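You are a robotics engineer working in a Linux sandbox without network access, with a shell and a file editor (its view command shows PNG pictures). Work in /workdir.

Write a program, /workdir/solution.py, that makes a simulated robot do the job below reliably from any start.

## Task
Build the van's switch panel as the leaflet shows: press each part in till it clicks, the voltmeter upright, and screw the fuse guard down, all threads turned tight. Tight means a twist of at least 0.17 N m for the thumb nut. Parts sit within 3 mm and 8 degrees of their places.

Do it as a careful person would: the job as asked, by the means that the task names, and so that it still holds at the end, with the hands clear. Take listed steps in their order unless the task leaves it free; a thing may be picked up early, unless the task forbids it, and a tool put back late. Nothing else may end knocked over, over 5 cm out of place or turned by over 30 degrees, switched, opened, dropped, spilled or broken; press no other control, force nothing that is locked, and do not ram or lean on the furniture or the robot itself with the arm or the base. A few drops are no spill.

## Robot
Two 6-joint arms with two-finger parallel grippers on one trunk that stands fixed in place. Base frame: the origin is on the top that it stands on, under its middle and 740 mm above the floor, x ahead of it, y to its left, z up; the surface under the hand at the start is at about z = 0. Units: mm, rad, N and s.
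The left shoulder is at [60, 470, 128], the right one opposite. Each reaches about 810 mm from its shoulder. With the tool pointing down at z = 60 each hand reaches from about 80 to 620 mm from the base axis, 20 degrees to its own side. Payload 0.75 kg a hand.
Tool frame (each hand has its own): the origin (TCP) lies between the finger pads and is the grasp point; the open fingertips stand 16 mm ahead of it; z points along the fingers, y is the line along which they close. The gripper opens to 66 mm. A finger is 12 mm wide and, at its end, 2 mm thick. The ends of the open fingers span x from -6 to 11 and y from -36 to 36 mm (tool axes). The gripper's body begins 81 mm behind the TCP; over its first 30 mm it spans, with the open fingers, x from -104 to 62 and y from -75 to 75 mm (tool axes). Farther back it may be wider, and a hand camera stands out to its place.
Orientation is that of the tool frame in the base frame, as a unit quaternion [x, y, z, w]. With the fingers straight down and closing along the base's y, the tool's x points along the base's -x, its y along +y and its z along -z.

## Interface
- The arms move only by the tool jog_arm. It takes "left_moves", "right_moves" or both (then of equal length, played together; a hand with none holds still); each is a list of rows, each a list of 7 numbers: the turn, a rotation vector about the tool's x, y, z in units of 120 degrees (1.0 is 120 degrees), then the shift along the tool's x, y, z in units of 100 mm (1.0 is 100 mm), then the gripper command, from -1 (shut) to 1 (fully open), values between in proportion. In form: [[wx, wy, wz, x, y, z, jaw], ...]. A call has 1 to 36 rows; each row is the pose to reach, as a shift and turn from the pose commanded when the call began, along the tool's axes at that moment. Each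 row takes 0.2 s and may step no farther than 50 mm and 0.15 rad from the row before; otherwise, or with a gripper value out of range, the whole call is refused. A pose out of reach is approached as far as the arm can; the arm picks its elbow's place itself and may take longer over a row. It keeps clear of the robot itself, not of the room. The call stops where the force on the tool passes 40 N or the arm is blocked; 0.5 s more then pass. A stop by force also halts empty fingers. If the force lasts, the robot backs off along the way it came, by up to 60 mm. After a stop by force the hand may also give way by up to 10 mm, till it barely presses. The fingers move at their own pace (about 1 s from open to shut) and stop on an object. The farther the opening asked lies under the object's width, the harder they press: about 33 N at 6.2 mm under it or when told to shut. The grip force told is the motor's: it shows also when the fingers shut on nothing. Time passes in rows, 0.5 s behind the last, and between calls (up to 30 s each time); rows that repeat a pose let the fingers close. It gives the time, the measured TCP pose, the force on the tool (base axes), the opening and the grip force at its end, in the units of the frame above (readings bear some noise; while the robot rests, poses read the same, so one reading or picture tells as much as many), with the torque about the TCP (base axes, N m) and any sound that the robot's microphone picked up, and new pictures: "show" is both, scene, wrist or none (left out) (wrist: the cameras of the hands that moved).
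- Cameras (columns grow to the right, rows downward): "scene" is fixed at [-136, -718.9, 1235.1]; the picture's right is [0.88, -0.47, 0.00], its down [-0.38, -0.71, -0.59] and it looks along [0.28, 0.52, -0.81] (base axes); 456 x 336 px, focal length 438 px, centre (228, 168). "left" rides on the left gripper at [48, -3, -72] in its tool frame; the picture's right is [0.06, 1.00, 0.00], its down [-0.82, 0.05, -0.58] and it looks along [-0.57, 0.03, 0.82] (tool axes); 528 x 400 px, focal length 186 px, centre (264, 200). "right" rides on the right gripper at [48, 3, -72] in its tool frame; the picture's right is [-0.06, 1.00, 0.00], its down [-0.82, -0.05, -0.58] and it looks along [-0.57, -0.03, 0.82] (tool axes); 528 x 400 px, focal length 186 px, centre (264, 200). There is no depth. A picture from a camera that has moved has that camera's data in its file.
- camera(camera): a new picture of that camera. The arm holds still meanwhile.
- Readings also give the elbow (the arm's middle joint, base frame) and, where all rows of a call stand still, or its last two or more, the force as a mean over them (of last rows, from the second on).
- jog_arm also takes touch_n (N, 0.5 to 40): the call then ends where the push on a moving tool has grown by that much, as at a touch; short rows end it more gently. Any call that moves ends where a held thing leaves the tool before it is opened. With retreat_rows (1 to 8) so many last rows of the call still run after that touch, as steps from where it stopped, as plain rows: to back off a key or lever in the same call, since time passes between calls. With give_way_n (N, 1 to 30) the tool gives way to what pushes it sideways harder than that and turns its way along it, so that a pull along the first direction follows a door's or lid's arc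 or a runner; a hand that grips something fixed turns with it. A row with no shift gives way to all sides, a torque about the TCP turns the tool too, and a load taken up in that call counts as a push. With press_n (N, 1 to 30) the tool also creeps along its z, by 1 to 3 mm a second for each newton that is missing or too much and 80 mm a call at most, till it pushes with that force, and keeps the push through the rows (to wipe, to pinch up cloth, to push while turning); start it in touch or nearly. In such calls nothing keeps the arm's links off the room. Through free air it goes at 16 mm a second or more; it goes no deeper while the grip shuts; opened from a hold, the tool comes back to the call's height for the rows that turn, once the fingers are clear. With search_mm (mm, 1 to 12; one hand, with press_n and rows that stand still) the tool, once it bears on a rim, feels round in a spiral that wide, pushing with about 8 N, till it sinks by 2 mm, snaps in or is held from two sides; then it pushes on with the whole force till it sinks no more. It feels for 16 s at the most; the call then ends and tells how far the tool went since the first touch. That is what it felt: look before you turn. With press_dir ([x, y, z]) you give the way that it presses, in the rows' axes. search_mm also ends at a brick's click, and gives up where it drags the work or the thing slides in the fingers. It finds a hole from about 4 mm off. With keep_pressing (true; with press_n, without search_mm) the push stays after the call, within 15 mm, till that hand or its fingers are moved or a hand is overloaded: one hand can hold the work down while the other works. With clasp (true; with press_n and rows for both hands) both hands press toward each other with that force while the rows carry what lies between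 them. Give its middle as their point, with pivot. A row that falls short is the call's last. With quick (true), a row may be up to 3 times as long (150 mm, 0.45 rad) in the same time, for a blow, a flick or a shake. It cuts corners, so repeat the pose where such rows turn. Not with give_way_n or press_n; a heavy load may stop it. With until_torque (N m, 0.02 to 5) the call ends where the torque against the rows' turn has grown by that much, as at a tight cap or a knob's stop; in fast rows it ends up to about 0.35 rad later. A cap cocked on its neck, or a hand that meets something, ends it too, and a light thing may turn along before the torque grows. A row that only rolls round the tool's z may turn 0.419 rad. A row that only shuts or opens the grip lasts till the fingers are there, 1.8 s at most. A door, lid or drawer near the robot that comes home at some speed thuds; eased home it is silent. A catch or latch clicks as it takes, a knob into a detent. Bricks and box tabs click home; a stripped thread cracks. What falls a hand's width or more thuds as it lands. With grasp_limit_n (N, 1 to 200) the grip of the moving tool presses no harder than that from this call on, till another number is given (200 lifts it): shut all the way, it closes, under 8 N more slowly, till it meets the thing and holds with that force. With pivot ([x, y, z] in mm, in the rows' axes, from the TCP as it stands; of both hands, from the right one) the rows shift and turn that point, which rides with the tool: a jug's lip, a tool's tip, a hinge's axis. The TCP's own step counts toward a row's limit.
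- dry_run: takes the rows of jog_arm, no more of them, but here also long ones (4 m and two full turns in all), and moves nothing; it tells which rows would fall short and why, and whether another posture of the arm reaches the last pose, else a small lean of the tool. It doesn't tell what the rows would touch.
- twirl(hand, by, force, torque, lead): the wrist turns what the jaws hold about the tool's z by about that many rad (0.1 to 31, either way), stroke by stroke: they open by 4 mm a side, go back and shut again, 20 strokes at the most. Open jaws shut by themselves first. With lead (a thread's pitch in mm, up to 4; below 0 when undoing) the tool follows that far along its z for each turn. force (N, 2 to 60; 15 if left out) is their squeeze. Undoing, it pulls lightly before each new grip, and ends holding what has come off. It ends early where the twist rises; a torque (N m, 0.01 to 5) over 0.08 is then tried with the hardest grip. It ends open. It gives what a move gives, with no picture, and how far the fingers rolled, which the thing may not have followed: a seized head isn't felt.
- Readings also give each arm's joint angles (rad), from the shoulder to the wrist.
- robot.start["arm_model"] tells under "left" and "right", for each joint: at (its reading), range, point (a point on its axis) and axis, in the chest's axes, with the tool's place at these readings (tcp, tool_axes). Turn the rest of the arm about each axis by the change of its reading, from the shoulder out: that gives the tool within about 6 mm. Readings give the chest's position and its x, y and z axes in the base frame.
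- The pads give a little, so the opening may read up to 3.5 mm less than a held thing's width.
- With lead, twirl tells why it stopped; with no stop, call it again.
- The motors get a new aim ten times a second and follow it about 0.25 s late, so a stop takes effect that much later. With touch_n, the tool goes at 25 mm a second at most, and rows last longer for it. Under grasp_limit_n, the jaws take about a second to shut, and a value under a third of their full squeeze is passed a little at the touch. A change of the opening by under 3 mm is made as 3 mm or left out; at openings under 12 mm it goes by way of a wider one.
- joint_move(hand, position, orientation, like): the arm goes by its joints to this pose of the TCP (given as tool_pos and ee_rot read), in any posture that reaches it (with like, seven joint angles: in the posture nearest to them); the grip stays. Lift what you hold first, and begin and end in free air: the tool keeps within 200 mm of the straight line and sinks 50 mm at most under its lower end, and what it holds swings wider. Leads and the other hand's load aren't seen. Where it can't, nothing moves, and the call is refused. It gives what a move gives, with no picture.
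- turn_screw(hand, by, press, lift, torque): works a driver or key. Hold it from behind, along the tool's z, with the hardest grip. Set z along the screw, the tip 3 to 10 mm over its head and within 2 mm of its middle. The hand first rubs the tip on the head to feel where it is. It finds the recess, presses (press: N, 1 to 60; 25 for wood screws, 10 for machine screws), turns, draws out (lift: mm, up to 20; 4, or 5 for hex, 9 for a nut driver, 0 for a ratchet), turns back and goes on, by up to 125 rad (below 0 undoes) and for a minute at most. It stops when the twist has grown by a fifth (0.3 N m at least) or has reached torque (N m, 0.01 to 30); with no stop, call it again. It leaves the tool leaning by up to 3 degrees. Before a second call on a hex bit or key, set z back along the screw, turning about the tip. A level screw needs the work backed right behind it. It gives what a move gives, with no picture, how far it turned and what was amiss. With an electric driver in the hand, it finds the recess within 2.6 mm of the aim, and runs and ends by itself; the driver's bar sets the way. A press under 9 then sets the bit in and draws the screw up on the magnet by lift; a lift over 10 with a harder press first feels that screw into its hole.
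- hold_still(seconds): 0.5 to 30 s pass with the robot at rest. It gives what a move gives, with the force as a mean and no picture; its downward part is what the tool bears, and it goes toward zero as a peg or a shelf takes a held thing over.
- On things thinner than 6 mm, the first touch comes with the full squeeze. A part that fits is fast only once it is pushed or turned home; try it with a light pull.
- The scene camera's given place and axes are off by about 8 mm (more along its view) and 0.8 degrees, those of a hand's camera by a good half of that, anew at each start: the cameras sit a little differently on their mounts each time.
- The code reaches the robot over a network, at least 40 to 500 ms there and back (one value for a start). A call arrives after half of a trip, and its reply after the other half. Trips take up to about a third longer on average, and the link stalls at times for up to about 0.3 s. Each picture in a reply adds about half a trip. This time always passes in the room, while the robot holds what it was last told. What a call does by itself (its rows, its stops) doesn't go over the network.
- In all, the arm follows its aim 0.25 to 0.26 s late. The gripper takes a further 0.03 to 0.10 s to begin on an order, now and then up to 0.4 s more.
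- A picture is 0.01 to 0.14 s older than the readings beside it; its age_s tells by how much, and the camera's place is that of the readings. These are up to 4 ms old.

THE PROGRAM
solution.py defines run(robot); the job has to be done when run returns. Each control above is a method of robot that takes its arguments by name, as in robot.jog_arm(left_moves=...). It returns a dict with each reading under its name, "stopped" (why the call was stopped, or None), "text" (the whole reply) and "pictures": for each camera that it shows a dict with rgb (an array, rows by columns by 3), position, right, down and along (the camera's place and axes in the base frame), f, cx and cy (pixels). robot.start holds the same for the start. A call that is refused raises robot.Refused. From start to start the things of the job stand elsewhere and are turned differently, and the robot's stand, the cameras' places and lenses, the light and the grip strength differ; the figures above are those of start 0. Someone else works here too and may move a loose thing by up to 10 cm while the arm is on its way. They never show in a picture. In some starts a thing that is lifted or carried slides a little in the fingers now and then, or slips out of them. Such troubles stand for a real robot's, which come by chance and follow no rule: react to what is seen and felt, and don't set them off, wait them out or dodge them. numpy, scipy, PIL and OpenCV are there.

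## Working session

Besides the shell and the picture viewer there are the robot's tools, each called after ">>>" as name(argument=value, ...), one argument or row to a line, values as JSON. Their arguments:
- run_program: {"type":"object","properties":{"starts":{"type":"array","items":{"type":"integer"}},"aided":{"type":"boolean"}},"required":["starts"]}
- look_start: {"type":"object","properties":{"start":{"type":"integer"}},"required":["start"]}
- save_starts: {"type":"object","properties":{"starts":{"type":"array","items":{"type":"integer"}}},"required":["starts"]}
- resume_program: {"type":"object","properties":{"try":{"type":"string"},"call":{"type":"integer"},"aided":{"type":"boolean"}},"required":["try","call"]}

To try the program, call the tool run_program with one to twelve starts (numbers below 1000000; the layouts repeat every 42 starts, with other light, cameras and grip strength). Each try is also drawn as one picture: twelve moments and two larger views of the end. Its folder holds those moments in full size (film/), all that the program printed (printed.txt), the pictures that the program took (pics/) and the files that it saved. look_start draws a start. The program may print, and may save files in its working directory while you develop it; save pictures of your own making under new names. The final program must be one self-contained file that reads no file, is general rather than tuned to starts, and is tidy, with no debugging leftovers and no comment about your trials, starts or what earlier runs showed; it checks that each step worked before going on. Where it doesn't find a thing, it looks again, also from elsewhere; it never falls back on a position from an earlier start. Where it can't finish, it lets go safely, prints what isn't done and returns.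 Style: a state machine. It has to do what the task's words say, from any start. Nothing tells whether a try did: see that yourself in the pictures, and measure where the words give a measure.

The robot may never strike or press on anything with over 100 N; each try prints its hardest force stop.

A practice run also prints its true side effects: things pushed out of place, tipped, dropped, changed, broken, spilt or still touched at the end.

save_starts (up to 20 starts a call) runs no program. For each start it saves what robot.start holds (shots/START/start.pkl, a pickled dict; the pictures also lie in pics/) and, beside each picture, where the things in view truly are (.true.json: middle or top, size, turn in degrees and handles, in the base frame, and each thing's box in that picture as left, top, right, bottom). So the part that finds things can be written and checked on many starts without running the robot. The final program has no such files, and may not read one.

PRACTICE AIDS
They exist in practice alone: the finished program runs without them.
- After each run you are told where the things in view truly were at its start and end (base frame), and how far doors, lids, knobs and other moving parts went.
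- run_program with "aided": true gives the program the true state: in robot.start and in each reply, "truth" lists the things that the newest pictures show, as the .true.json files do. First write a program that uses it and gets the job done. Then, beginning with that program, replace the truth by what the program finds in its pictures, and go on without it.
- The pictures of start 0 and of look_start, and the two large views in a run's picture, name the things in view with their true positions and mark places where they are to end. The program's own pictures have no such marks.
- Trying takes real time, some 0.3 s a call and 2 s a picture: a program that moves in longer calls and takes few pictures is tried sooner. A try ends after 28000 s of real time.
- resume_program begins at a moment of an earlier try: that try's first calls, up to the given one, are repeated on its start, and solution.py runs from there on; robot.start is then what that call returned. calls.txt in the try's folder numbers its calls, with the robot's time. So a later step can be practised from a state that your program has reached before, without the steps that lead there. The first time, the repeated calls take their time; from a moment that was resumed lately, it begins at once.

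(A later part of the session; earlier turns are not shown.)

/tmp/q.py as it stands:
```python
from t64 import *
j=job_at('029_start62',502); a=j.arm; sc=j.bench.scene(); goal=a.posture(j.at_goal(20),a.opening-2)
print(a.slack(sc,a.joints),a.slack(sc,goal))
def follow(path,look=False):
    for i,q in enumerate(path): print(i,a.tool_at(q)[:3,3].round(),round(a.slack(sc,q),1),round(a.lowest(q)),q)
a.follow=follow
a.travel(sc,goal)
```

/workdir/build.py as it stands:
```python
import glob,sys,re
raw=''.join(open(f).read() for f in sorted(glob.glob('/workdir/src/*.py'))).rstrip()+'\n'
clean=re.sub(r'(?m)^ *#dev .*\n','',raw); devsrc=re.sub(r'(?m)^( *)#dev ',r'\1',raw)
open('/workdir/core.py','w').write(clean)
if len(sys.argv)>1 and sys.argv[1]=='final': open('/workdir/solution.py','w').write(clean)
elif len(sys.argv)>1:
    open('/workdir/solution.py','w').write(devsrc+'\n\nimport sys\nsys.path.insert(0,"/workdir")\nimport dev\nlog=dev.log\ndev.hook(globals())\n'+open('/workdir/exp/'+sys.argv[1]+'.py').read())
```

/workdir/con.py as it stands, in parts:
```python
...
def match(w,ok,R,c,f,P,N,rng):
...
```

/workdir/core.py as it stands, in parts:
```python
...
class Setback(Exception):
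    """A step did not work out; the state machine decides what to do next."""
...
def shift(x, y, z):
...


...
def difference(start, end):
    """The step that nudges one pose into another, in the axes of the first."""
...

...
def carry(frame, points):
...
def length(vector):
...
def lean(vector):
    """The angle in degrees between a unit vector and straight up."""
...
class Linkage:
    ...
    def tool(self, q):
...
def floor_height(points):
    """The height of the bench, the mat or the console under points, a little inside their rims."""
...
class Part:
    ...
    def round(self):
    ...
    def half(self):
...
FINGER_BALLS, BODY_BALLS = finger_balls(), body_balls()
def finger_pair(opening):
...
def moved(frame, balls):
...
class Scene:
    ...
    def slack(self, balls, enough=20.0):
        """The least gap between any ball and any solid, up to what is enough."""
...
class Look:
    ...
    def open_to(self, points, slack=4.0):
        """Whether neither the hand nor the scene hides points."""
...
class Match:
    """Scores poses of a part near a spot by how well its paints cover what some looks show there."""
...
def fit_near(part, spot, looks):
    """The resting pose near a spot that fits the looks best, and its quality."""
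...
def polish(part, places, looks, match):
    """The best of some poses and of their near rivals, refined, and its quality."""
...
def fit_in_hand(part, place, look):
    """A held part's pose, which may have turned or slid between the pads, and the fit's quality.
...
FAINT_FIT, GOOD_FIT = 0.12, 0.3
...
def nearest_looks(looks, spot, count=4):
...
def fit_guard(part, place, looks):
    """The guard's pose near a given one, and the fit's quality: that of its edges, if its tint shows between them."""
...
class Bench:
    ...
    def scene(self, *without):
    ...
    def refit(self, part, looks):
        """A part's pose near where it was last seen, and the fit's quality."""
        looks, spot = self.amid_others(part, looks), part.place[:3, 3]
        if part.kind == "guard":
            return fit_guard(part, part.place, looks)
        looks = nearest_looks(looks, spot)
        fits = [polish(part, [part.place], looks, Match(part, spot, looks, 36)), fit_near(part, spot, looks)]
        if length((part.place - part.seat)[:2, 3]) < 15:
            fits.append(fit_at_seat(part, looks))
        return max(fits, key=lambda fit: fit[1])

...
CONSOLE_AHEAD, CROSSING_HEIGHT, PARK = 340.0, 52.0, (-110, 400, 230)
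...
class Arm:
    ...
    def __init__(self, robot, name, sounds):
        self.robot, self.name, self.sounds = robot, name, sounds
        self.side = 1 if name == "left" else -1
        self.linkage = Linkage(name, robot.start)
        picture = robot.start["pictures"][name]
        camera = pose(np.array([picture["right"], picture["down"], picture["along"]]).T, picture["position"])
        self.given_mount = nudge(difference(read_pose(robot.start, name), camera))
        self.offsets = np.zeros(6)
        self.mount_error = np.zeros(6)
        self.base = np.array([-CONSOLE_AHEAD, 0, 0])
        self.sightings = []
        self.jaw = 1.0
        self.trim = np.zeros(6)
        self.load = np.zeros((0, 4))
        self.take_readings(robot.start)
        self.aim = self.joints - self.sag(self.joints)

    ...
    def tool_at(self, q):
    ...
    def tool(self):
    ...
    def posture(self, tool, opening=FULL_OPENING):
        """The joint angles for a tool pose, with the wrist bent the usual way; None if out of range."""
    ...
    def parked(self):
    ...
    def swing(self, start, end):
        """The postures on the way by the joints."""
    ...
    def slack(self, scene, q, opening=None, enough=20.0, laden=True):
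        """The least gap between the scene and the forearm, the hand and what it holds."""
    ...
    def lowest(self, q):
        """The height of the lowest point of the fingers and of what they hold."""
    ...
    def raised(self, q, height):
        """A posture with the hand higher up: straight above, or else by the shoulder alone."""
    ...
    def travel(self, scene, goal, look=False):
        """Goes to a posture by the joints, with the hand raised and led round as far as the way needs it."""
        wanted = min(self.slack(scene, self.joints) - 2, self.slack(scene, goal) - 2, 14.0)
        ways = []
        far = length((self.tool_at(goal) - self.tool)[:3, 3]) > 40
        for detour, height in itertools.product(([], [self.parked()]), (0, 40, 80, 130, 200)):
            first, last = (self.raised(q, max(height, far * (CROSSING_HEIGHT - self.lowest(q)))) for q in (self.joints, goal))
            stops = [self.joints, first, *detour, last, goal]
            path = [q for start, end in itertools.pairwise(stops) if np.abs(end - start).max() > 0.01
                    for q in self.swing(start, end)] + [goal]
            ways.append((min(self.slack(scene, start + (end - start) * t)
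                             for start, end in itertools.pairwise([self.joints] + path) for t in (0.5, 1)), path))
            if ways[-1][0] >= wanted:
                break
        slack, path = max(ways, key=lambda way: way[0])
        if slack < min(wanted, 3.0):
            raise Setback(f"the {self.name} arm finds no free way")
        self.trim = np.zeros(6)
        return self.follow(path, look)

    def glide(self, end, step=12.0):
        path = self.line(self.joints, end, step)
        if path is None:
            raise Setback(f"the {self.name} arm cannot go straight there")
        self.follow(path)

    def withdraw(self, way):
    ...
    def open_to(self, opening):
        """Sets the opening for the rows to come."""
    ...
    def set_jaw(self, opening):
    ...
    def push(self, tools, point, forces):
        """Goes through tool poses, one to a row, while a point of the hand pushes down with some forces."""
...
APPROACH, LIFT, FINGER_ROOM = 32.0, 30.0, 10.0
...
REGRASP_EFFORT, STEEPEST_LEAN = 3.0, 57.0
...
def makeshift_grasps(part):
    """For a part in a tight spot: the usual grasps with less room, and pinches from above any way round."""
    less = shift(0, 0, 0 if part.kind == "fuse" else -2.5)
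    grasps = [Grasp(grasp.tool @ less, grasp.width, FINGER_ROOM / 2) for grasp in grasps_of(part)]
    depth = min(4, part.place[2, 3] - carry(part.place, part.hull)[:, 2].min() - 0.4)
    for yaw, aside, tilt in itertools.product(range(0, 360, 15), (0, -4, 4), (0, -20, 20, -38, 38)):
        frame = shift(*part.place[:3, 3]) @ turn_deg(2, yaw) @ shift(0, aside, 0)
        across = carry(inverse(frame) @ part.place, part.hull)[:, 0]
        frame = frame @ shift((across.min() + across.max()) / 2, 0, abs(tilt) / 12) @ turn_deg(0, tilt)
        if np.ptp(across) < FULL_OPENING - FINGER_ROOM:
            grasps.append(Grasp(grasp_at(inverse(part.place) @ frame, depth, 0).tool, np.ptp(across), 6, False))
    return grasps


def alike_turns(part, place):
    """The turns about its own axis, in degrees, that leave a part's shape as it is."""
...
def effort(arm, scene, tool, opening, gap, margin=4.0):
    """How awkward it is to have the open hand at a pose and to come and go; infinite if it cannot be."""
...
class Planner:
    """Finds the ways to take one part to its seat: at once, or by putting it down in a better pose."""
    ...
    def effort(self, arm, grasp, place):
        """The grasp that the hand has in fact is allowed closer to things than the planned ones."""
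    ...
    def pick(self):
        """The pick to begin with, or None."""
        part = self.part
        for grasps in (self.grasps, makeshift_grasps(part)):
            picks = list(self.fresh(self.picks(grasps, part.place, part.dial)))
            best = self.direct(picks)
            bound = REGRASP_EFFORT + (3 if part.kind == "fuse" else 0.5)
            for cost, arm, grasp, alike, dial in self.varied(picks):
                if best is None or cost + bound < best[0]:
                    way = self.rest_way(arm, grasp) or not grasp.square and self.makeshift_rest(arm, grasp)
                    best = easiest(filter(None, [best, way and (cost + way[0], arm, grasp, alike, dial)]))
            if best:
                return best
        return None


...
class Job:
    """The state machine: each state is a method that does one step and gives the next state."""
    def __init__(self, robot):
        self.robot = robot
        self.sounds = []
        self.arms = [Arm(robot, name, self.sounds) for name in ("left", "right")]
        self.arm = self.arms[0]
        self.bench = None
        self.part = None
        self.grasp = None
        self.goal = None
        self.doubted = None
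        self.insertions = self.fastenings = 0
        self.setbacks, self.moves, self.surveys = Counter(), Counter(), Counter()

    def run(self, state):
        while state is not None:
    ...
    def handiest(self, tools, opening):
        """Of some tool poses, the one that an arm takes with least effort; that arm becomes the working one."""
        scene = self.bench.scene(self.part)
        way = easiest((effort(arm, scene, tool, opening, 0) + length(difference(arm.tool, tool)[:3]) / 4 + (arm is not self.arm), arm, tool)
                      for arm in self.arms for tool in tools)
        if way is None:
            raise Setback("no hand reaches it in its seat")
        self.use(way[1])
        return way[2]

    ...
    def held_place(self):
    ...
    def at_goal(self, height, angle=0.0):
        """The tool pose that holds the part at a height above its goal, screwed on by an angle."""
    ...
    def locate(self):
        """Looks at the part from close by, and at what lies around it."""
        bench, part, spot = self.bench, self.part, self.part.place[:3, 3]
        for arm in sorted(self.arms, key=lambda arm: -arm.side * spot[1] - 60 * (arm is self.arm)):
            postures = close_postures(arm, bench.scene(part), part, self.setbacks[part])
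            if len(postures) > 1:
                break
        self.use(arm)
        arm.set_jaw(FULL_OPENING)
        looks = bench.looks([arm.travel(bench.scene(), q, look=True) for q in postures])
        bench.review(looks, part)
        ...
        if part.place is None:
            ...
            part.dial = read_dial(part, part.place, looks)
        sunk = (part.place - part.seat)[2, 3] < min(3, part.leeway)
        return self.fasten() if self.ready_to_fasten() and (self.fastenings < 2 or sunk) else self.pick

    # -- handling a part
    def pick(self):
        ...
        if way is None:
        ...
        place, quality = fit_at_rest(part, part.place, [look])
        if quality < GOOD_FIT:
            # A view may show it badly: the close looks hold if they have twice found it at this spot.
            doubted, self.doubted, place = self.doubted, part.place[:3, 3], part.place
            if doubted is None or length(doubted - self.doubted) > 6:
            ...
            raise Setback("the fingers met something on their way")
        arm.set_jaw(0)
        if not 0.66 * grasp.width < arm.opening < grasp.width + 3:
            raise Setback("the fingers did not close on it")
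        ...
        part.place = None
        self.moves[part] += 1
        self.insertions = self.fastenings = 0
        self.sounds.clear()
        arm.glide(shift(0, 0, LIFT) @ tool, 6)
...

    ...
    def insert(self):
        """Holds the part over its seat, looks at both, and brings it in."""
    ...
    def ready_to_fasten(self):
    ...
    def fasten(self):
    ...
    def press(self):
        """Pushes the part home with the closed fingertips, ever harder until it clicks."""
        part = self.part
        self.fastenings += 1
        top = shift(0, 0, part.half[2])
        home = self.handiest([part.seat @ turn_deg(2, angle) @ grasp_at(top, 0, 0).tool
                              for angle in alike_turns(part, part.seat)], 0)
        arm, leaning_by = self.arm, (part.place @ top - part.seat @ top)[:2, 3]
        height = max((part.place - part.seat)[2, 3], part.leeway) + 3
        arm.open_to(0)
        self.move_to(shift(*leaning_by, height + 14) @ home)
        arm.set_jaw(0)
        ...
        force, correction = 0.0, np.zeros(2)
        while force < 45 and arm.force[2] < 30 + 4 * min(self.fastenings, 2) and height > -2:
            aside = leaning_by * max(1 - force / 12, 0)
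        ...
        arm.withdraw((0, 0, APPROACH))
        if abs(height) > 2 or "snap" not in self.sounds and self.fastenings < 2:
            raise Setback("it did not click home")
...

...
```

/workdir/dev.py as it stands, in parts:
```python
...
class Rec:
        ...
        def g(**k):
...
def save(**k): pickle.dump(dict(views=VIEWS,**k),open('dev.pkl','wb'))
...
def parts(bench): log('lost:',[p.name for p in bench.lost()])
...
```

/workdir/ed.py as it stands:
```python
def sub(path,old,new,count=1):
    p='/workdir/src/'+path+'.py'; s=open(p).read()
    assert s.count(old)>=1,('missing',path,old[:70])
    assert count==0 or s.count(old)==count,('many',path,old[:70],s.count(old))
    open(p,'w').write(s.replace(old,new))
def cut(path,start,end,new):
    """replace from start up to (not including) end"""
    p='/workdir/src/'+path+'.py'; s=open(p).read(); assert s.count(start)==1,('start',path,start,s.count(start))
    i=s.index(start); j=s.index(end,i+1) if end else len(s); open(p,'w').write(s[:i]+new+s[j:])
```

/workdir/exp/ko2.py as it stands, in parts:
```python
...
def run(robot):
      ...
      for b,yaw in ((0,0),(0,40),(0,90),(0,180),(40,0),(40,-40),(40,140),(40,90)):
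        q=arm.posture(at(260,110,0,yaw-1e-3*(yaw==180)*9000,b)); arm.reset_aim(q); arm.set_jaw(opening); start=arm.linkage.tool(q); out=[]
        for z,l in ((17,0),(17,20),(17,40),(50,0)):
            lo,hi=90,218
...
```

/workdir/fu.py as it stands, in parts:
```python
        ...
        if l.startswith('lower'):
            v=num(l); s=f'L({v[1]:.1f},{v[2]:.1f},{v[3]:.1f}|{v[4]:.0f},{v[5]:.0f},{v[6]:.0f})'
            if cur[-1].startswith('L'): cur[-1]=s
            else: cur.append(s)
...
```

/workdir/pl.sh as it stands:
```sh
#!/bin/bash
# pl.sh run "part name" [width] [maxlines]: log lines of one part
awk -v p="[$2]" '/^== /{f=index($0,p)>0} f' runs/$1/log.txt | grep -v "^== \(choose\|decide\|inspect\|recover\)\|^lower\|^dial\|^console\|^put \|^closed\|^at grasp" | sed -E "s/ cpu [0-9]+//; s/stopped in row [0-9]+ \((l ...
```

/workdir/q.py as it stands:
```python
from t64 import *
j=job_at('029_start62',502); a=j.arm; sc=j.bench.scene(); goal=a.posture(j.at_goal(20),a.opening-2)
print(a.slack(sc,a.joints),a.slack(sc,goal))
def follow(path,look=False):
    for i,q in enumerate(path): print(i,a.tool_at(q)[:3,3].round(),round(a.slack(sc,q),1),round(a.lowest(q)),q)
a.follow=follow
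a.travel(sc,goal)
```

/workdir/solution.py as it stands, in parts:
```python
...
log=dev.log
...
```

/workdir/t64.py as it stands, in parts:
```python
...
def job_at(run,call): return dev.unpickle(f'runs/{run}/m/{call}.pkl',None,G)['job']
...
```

```bash
cd /workdir && cat > /tmp/e3.py <<'EOF'
import sys; sys.path.insert(0,'/workdir')
from ed import *
cut('f_arm','''        """Goes to a posture by the joints, with the hand raised''','''        self.trim = np.zeros(6)
        return self.follow(path, look)''','''        """Goes to a posture by the joints, with the hand raised and led round as far as the way needs it."""
        ends = [(self.tool_at(q)[:2, 3], self.slack(scene, q) - 2) for q in (self.joints, goal)]

        def room(q):
            """The room that a posture has, and the room that is wanted: less near an end that is cramped."""
            here = self.tool_at(q)[:2, 3]
            return self.slack(scene, q), min(14, *(slack + 0.2 * max(length(here - spot) - 25, 0) for spot, slack in ends))

        ways = []
        far = length((self.tool_at(goal) - self.tool)[:3, 3]) > 40
        for detour, height in itertools.product(([], [self.parked()]), (0, 40, 80, 130, 200)):
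            first, last = (self.raised(q, max(height, far * (CROSSING_HEIGHT - self.lowest(q)))) for q in (self.joints, goal))
            stops = [self.joints, first, *detour, last, goal]
            path = [q for start, end in itertools.pairwise(stops) if np.abs(end - start).max() > 0.01
                    for q in self.swing(start, end)] + [goal]
            slacks, wanted = np.transpose([room(start + (end - start) * t)
                                           for start, end in itertools.pairwise([self.joints] + path) for t in (0.5, 1)])
            if (slacks >= np.minimum(wanted, 3)).all():
                ways.append(((slacks - wanted).min(), path))
            if (slacks >= wanted).all():
                break
        if not ways:
            raise Setback(f"the {self.name} arm finds no free way")
        _, path = max(ways, key=lambda way: way[0])
''')
EOF
python3 /tmp/e3.py && python3 build.py full && python3 q.py | awk 'NR%3==1' && cat > q2.py <<'EOF'
from t64 import *
import collections
def why(arm,scene,tool,opening,gap):
    if lean(-tool[:3,2])>STEEPEST_LEAN: return 'lean'
    s=scene.slack(moved(tool,finger_pair(opening)),6)
    if s<gap: return 'fingers'+('~' if s>gap-1.2 else '')
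    for k,place in enumerate((tool,tool@shift(0,0,-APPROACH),shift(0,0,LIFT)@tool)):
        if arm.posture(place,opening) is None: return f'q{k}'
    if scene.slack(moved(tool,BODY_BALLS),5)<4: return 'body'
    return 'ok' if np.isfinite(effort(arm,scene,tool,opening,gap)) else 'other'
for run,call in (('029_start63',574),('029_start63',583),('029_start7',640),('029_start7',648),('029_start7',656)):
    j=job_at(run,call); p=j.part; pl=Planner(j.arms,j.bench,p)
    print(run,p.place[:3,3],p.place[:3,:3].round(2).tolist(),dict(collections.Counter(why(j.arms[0],pl.scene,p.place@g.tool,g.width+g.room,pl.gap) for g in makeshift_grasps(p) if not g.square)))
EOF
python3 q2.py; ./pl.sh 029_start70 "red fuse" 170 12
```

```text
-2.3211251134778195 20.0
2 [ 164. -258.   92.] 3.4 64 [0.39 0.39 1.52 0.32 0.98 2.37]
5 [ 162. -259.  133.] 20.0 105 [0.39 0.34 1.45 0.3  1.09 2.4 ]
8 [ 128. -214.  132.] 20.0 104 [0.5  0.34 1.45 0.29 1.12 2.4 ]
11 [  26. -122.  131.] 20.0 101 [0.79 0.33 1.46 0.25 1.18 2.39]
14 [-105.  -60.  130.] 20.0 100 [1.11 0.32 1.46 0.21 1.25 2.37]
17 [-186.  -44.  130.] 20.0 100 [1.29 0.32 1.47 0.19 1.29 2.37]
20 [-192.  -42.  110.] 20.0 80 [1.31 0.34 1.5  0.19 1.24 2.36]
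23 [-192.  -43.   56.] 20.0 25 [1.31 0.4  1.6  0.2  1.08 2.34]
029_start63 [-161.59  327.      2.12] [[0.98, 0.07, 0.18], [-0.18, 0.02, 0.98], [0.06, -1.0, 0.03]] {'fingers': 309, 'fingers~': 34, 'q0': 2, 'q1': 3, 'body': 12}
029_start63 [-161.68  326.99    2.09] [[0.98, 0.0, 0.18], [-0.18, 0.0, 0.98], [0.0, -1.0, 0.0]] {'fingers': 307, 'fingers~': 12, 'q0': 2, 'body': 28, 'q1': 4, 'ok': 7}
029_start7 [-159.98  423.27    1.58] [[-0.97, -0.01, 0.26], [0.26, -0.05, 0.96], [0.01, 1.0, 0.05]] {'fingers': 308, 'fingers~': 52}
029_start7 [-159.51  423.45    1.32] [[-0.96, -0.03, 0.26], [0.26, -0.01, 0.96], [-0.02, 1.0, 0.02]] {'fingers': 305, 'fingers~': 55}
029_start7 [-160.01  423.44    2.33] [[-0.97, -0.02, 0.25], [0.25, -0.05, 0.97], [-0.0, 1.0, 0.05]] {'fingers': 295, 'fingers~': 22, 'q0': 39, 'ok': 4}
== survey 585 t 1259.7 view 125
lost: ['red fuse']
== survey 608 t 1355.4 view 144
lost: ['red fuse']
== survey 631 t 1454.4 view 164
lost: ['red fuse']
== survey 654 t 1562.8 view 184
found red fuse 0.27 [144.1 238.7 2.4] 99
lost: []
== locate 676 t 1656.0 view 203
close v203 q 0.45 [143.6 239. 3.2] [-0.5 0.1 0.7] 91 truth [144. 239. 3.] yaw -125.0 tilt 90
== pick 681 t 1680.6 view 206
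```

```bash
cd /workdir && cat > /tmp/e4.py <<'EOF'
import sys; sys.path.insert(0,'/workdir')
from ed import *
sub('h_plan','''    depth = min(4, part.place[2, 3] - carry(part.place, part.hull)[:, 2].min() - 0.4)
''','''    ground = max(carry(part.place, part.hull)[:, 2].min(), floor_height(part.place[:3, 3]))
    depth = min(4, part.place[2, 3] - ground - 0.4)
''')
sub('h_plan','''        for grasps in (self.grasps, makeshift_grasps(part)):
''','''        for grasps, overlap in ((self.grasps, 0), (makeshift_grasps(part), 0), (makeshift_grasps(part), 1.2)):
            self.gap -= overlap
''')
sub('h_plan','''"""The pick to begin with, or None."""''','''"""The pick to begin with, or None. As a last resort the fingers may brush what lies around."""''')
sub('e_survey','''        if part.kind == "guard":
            return fit_guard(part, part.place, looks)
        looks = nearest_looks(looks, spot)
        fits = [polish(part, [part.place], looks, Match(part, spot, looks, 36)), fit_near(part, spot, looks)]
''','''        if part.kind == "guard":
            fits = [fit_guard(part, part.place, looks)]
        else:
            looks = nearest_looks(looks, spot)
            fits = [polish(part, [part.place], looks, Match(part, spot, looks, 36)), fit_near(part, spot, looks)]
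''')
sub('j_job','''        if quality < GOOD_FIT:
            return self.locate
''','''        if quality < (FAINT_FIT if part.kind == "guard" else GOOD_FIT):
            return self.locate
''')
EOF
python3 /tmp/e4.py && python3 build.py full && python3 q2.py | cut -c1-20,100-; cat t60.py; cat src/d_view.py | sed -n 1,110p
```

```text
029_start63 [-161.59 {'fingers': 305, 'fingers~': 13, 'q0': 2, 'body': 28, 'q1': 4, 'ok': 8}
029_start63 [-161.68ingers': 304, 'fingers~': 12, 'q0': 2, 'body': 29, 'q1': 4, 'ok': 8, 'other': 1}
029_start7 [-159.98  {'fingers': 297, 'fingers~': 22, 'q0': 37, 'ok': 4}
029_start7 [-159.51 ] {'fingers': 300, 'fingers~': 22, 'q0': 36, 'ok': 2}
029_start7 [-160.01  {'fingers': 295, 'fingers~': 22, 'q0': 39, 'ok': 4}
"""survey test on runs: t60.py run_start ..."""
import os; os.environ['OMP_NUM_THREADS']='1'
from core import *
import dev,time,sys,glob,pickle
from stats import things
def cy_of(s,d):
    for T in [things(s)]+[v['truth'] or [] for v in d['views']]:
        c=[t['centre'][1] for t in T if t['name'] in('switch console','switch kit board')]
        if c: return c[0]
def setup(r):
    d=pickle.load(open(f'runs/{r}/dev.pkl','rb')); d['dir']=f'runs/{r}'; s=int(r.split('start')[1]); O=np.array([340,cy_of(s,d),0])
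    vs=[v for v in d['views'] if v['tag']==' survey']; B=Bench(np.mean([[v for v in vs if v['arm']==a][0]['cal'][2] for a in('left','right')],axis=0))
    T={}
    for v in vs[::-1]:
        for t in v['truth']:
            if t['name'] in dev.NAMES.values() and not any(k[0]==t['name'] and length(np.subtract(k[1],t['centre']))<8 for k in T): T[(t['name'],tuple(t['centre']))]=t
    return d,O,B,vs,T
def test(r):
    d,O,B,vs,T=setup(r); t0=time.time()
    looks=B.looks([dev.view(d,v['id']) for v in vs])
    log=[]; c0=B.candidates
    def cand(p,l): f=c0(p,l); log.extend(f); return f
    B.candidates=cand; B.discover(looks,GOOD_FIT)
    s=f'{r} {time.time()-t0:.0f}s '; used=set(); low=[]
    for p in B.parts:
        nm=dev.NAMES.get(p.kind,dev.NAMES.get(p.name)); ks=[k for k in T if k[0]==nm]
        if p.place is None: s+=f'\n   LOST {p.name} '+str([((k[1]-O).tolist(),T[k]['tilt'],round(max([f[0] for f in log if f[1] is p and length(f[2][:3,3]-k[1]+O)<15],default=-9),2)) for k in ks if not any(o.place is not None and length(o.place[:3,3]-k[1]+O)<12 for o in B.parts)]); continue
        k=min(ks,key=lambda k:length(k[1]-O-p.place[:3,3]),default=None)
        e=p.place[:3,3]-(k[1]-O) if k else np.ones(3)*999; q=[f[0] for f in log if f[2] is p.place] or [fit_guard(p,p.place,looks)[1]]; riv=[f[0] for f in log if f[1] is p and not any(length(f[2][:3,3]-kk[1]+O)<25 for kk in T)]
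        if length(e)>7 or abs(lean(p.place[:3,2])-T[k]['tilt'])>14 or k in used: s+=f"\n   OFF {p.name} at {p.place[:3,3].round()} by {e.round()} {lean(p.place[:3,2]):.0f} {T[k]['tilt'] if k else None} q{q[0]:.2f}"
        elif q[0]<0.42 or max(riv,default=0)>q[0]-0.15: low.append(f"{p.name} {q[0]:.2f}"+(f"({max(riv):.2f})" if riv else ''))
        used.add(k)
        if p.kind=='guard': L=nearest_looks(looks,p.place[:3,3],3); top=carry(p.place,[(x,y,9) for x in range(-80,81,8) for y in(-6,6)]); low.append('tint %.2f'%np.mean([l.evidence([PAINT_NAMES.index('clear')],l.view.project(top)).mean() for l in L]))
    return s.replace('s ','s '+', '.join(low),1)
if __name__=='__main__':
    from multiprocessing import Pool
    R=[os.path.basename(os.path.dirname(x)) for a in sys.argv[1:] for x in sorted(glob.glob(f'runs/{a}/dev.pkl'))]
    with Pool(2) as P:
        for s in P.imap(test,R): print(s,flush=True)
# ----------------------------------------------------------------------------------------------
# Pictures
# ----------------------------------------------------------------------------------------------

FINGER_OUTLINE = np.array([(19.6, 21.4, -35), (8.1, 3.3, 15), (8.2, 0.5, 16.4), (-2.0, 0.1, 15.6),
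                           (-20.4, 5.0, -35), (-24, 3, -55)])


def sample(image, pixels):
    """The image's values at pixel positions, which may come in an array of any shape."""
    flat = (pixels.reshape(-1, 2) - 0.5).astype(np.float32)
    grid = np.vstack([flat, np.zeros((1024 - len(flat) % 1024, 2), np.float32)])
    values = cv2.remap(image, grid.reshape(-1, 1024, 2), None, cv2.INTER_LINEAR,
                       borderMode=cv2.BORDER_REPLICATE)
    values = values.reshape(-1, *image.shape[2:])[:len(flat)]
    return values.reshape(pixels.shape[:-1] + image.shape[2:])


class View:
    """A hand camera's picture, with the arm's joints and opening when it was taken."""

    def __init__(self, picture, arm):
        self.rgb = np.asarray(picture["rgb"]).astype(np.float32)
        self.focal = picture["f"]
        self.centre = np.array([picture["cx"], picture["cy"]])
        self.arm = arm
        self.joints = arm.joints
        self.opening = arm.opening
        self.tool = arm.tool_at(self.joints)
        self.camera = self.tool @ arm.mount()
        self.free = self.beside_fingers()

    def beside_fingers(self):
        """One where the picture shows the room, zero where it shows the hand."""
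        to_camera, (rows, columns) = inverse(self.arm.mount()), self.rgb.shape[:2]
        free = np.zeros((rows, columns), np.uint8)
        free[1:-1, 1:-1] = 1
        for side, border in ((-1, -columns), (1, 2 * columns)):
            outline = self.pixels(carry(to_camera, (FINGER_OUTLINE + (0, self.opening / 2, 0)) * (1, side, 1)))
            outline = np.vstack([outline, (outline[-1, 0], rows), (border, rows), (border, outline[0, 1])])
            cv2.fillPoly(free, [np.round((outline - 0.5) * 16).astype(np.int32)], 0, shift=4)
        return cv2.erode(free, np.ones((3, 3))).astype(np.float32)

    def pixels(self, seen):
        """The pixels of points that are given in the camera's frame."""
        return self.centre + self.focal * seen[..., :2] / np.maximum(seen[..., 2:], 1.0)

    def project(self, points):
        return self.pixels(carry(inverse(self.camera), points))

    def rays(self, pixels):
        flat = (np.asarray(pixels, float) - self.centre) / self.focal
        return np.concatenate([flat, np.ones_like(flat[..., :1])], -1) @ self.camera[:3, :3].T

    def on_level(self, pixels, height):
        """Where the rays through pixels meet a level plane; far off where they miss it."""
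        rays, eye = self.rays(pixels), self.camera[:3, 3]
        return eye + rays * (height - eye[2]) / np.minimum(rays[..., 2:], -1e-3)

    def shows(self, points):
        return sample(self.free, self.project(points)) > 0.99

    def across(self, seen, along):
        """Pixels of edge points in the camera's frame, and the edge's direction and normal there."""
        pixels = self.pixels(seen)
        tangents = unit(self.pixels(seen + 0.1 * along) - pixels)
        return pixels, tangents, np.c_[-tangents[:, 1], tangents[:, 0]]

    def slopes(self, seen, normals):
        """How pixels move along their normals as points in the camera's frame move."""
        depth = seen[:, 2:]
        return self.focal / depth * np.c_[normals, -(normals * seen[:, :2]).sum(1, keepdims=True) / depth]


def profiles(image, pixels, tangents, normals, reach):
    """Offsets across edges, every half pixel, and the image's values a pixel before and after each."""
    steps = np.arange(-reach - 1, reach + 1.01, 0.5)
    line = pixels[:, None] + steps[:, None] * normals[:, None]
    values = sum(sample(image, line + side * tangents[:, None]) for side in (-1, 0, 1)) / 3
    return steps[2:-2], values[:, :-4], values[:, 4:]


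def strongest(steps, strength, reach):
    """Offset and height of each profile's best peak, near ones preferred; no peak gives zero."""
    rows = np.arange(len(strength))
    best = (strength * np.exp(-0.5 * (steps / reach) ** 2)).argmax(1).clip(1, len(steps) - 2)
    before, peak, after = (strength[rows, best + i] for i in (-1, 0, 1))
    fine = np.clip(0.5 * (before - after) / np.minimum(before - 2 * peak + after, -1e-6), -1, 1)
    return steps[best] + 0.5 * fine, np.where((peak >= before) & (peak >= after), peak, 0)


# ----------------------------------------------------------------------------------------------
# The console as a landmark
# ----------------------------------------------------------------------------------------------

def rectangle_marks(x, y, size_x, size_y, bright_side, spacing=3.0):
    marks = []
    for nx, ny in ((1, 0), (-1, 0), (0, 1), (0, -1)):
        span = (size_y if nx else size_x) - 2
        count = max(1, int(span / spacing))
        for t in ((np.arange(count) + 0.5) / count - 0.5) * span:
            marks.append([(x + nx * size_x / 2 + abs(ny) * t, y + ny * size_y / 2 + abs(nx) * t, FACE),
                          (ny, nx, 0), (bright_side * nx, bright_side * ny, 0)])
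    return marks


def circle_marks(x, y, diameter):
    angles = np.linspace(0, 2 * np.pi, 28, endpoint=False)
    return [[(x + diameter / 2 * c, y + diameter / 2 * s, FACE), (-s, c, 0), (c, s, 0)]
            for c, s in zip(np.cos(angles), np.sin(angles))]
```

```bash
cd /workdir && python3 - <<'EOF'
import glob,re,collections
for f in sorted(glob.glob('/workdir/runs/02[79]*/log.txt')):
    mx=0; out=[]
    for l in open(f):
        if l.startswith('== press'): mx=0
        if l.startswith('push') and 'snap' not in l:
            v=re.findall(r'\[([^\]]*)\]',l); mx=max(mx,float(v[-2].split()[2]))
        m=re.match(r'== done \[(voltmeter|charger|outlet|knob|red rocker)\]',l)
        if m: out.append(f"{m.group(1)[:2]}:{mx:.0f}")
    print(f.split('/')[-2],' '.join(out),end=' | ')
EOF
```

```text
027_start0 re:15 | 027_start10 re:16 vo:18 ch:18 ou:15 kn:19 | 027_start17 re:16 | 027_start19 re:16 vo:20 ch:18 ou:13 kn:7 | 027_start26 re:16 vo:18 ch:14 ou:15 kn:17 | 027_start3 re:13 vo:16 ch:21 ou:20 kn:14 | 027_start33 re:16 vo:18 ch:14 ou:18 kn:17 | 027_start38 re:18 vo:12 ch:16 ou:10 kn:18 | 027_start4 re:11 vo:14 ch:13 ou:17 kn:15 | 027_start40 re:15 | 027_start7 re:16 vo:18 ch:17 ou:17 kn:19 | 027_start8 re:15 vo:17 ch:19 ou:17 kn:22 | 029_start46 re:11 vo:19 ch:13 ou:20 kn:16 | 029_start47 re:15 vo:18 ch:17 ou:19 kn:15 | 029_start48 re:19 vo:17 ch:16 ou:15 kn:13 | 029_start50 re:13 vo:22 ch:18 ou:17 kn:18 | 029_start58 re:12 vo:16 ch:14 ou:21 kn:14 | 029_start62 re:13 vo:15 ch:15 ou:17 kn:15 | 029_start63 re:14 vo:11 ch:17 ou:17 kn:10 | 029_start69 re:15 vo:17 ch:12 ou:19 kn:13 | 029_start7 re:15 vo:18 ch:18 ou:15 kn:20 | 029_start70 re:17 vo:16 ch:21 ou:17 kn:18 | 029_start71 re:16 vo:19 ch:16 ou:20 kn:20 | 029_start77 re:12 vo:18 ch:18 ou:18 kn:19 | 
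```

```bash
cd /workdir && cat > /tmp/e5.py <<'EOF'
import sys; sys.path.insert(0,'/workdir')
from ed import *
sub('j_job','''        sunk = (part.place - part.seat)[2, 3] < min(3, part.leeway)
        return self.fasten() if self.ready_to_fasten() and (self.fastenings < 2 or sunk) else self.pick
''','''        fast = "snap" in self.sounds or part.kind == "nut" and (part.place - part.seat)[2, 3] < 3
        return self.fasten() if self.ready_to_fasten() and (self.fastenings < 2 or fast) else self.pick
''')
sub('j_job','''        if way is None:
            raise Setback("there is no way to grip it")
''','''        self.insertions = self.fastenings = 0
        if way is None:
            raise Setback("there is no way to grip it")
''')
sub('j_job','''        self.moves[part] += 1
        self.insertions = self.fastenings = 0
''','''        self.moves[part] += 1
''')
sub('j_job','''        """Pushes the part home with the closed fingertips, ever harder until it clicks."""
        part = self.part
        self.fastenings += 1
        top = shift(0, 0, part.half[2])
''','''        """Pushes the part home with the fingertips, ever harder until it clicks.

        On a fuse, which leans along its slot, the fingertips stand apart so that they right it.
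        """
        part = self.part
        self.fastenings += 1
        top, opening = shift(0, 0, part.half[2]), 9 if part.kind == "fuse" else 0
''')
sub('j_job','''for angle in alike_turns(part, part.seat)], 0)''','''for angle in alike_turns(part, part.seat)], opening)''')
sub('j_job','''        height = max((part.place - part.seat)[2, 3], part.leeway) + 3
        arm.open_to(0)
''','''        height = max(carry(part.place, part.hull)[:, 2].max() - (part.seat @ top)[2, 3], part.leeway) + 3
        arm.open_to(opening)
''')
sub('j_job','''        arm.set_jaw(0)
        arm.glide(shift(*leaning_by''','''        arm.set_jaw(opening)
        arm.glide(shift(*leaning_by''')
sub('j_job','''if abs(height) > 2 or "snap" not in self.sounds and self.fastenings < 2:''','''if abs(height) > 2.5 or "snap" not in self.sounds:''')
sub('j_job','''arm.force[2] < 30 + 4 * min(self.fastenings, 2) and''','''arm.force[2] < 26 + 4 * min(self.fastenings, 2) and''')
EOF
python3 /tmp/e5.py && cat > exp/fb.py <<'EOF'
import os
START=int(os.getcwd().split('start')[-1])
class Exp(Job):
    def land(self):
        h=Job.land(self); arm,part=self.arm,self.part
        if (START+self.bench.parts.index(part))%2==0:
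            arm.push([self.at_goal(h-1)]*8, self.goal[:3,3], np.minimum(np.arange(2,17,2),14))
            log('lower',-1,(arm.tool-self.at_goal(0))[:3,3],arm.force,arm.sounds)
            look=self.look(); e=self.held_place(); p,q=fit_in_hand(part,e,look); dev.fit('held',part,p,look,q,difference(e,p),arm.opening)
        return h
    def choose(self):
        if not getattr(self,'cut',0):
            self.cut=1
            for p in self.bench.parts:
                if p.kind!='fuse': p.done=True
        return Job.choose(self)
def run(robot):
    robot=dev.Rec(robot); job=Exp(robot); dev.G['_g']['Exp']=Exp
    dev.STATE['stop']=lambda j,n: (dev.STATE.get('t') or 0)>1300
    try: job.run(job.calibrate)
    finally: dev.save()
EOF
python3 build.py fb && sed -i "s/v=num(l); s=f'L(/v=num(l); s=f'{\"H\" if v[0]<0 else \"L\"}(/; s/if cur\[-1\].startswith('L'): cur\[-1\]=s/if cur[-1].startswith('L') and s[0]=='L': cur[-1]=s/" fu.py
```

```text
(no output)
```

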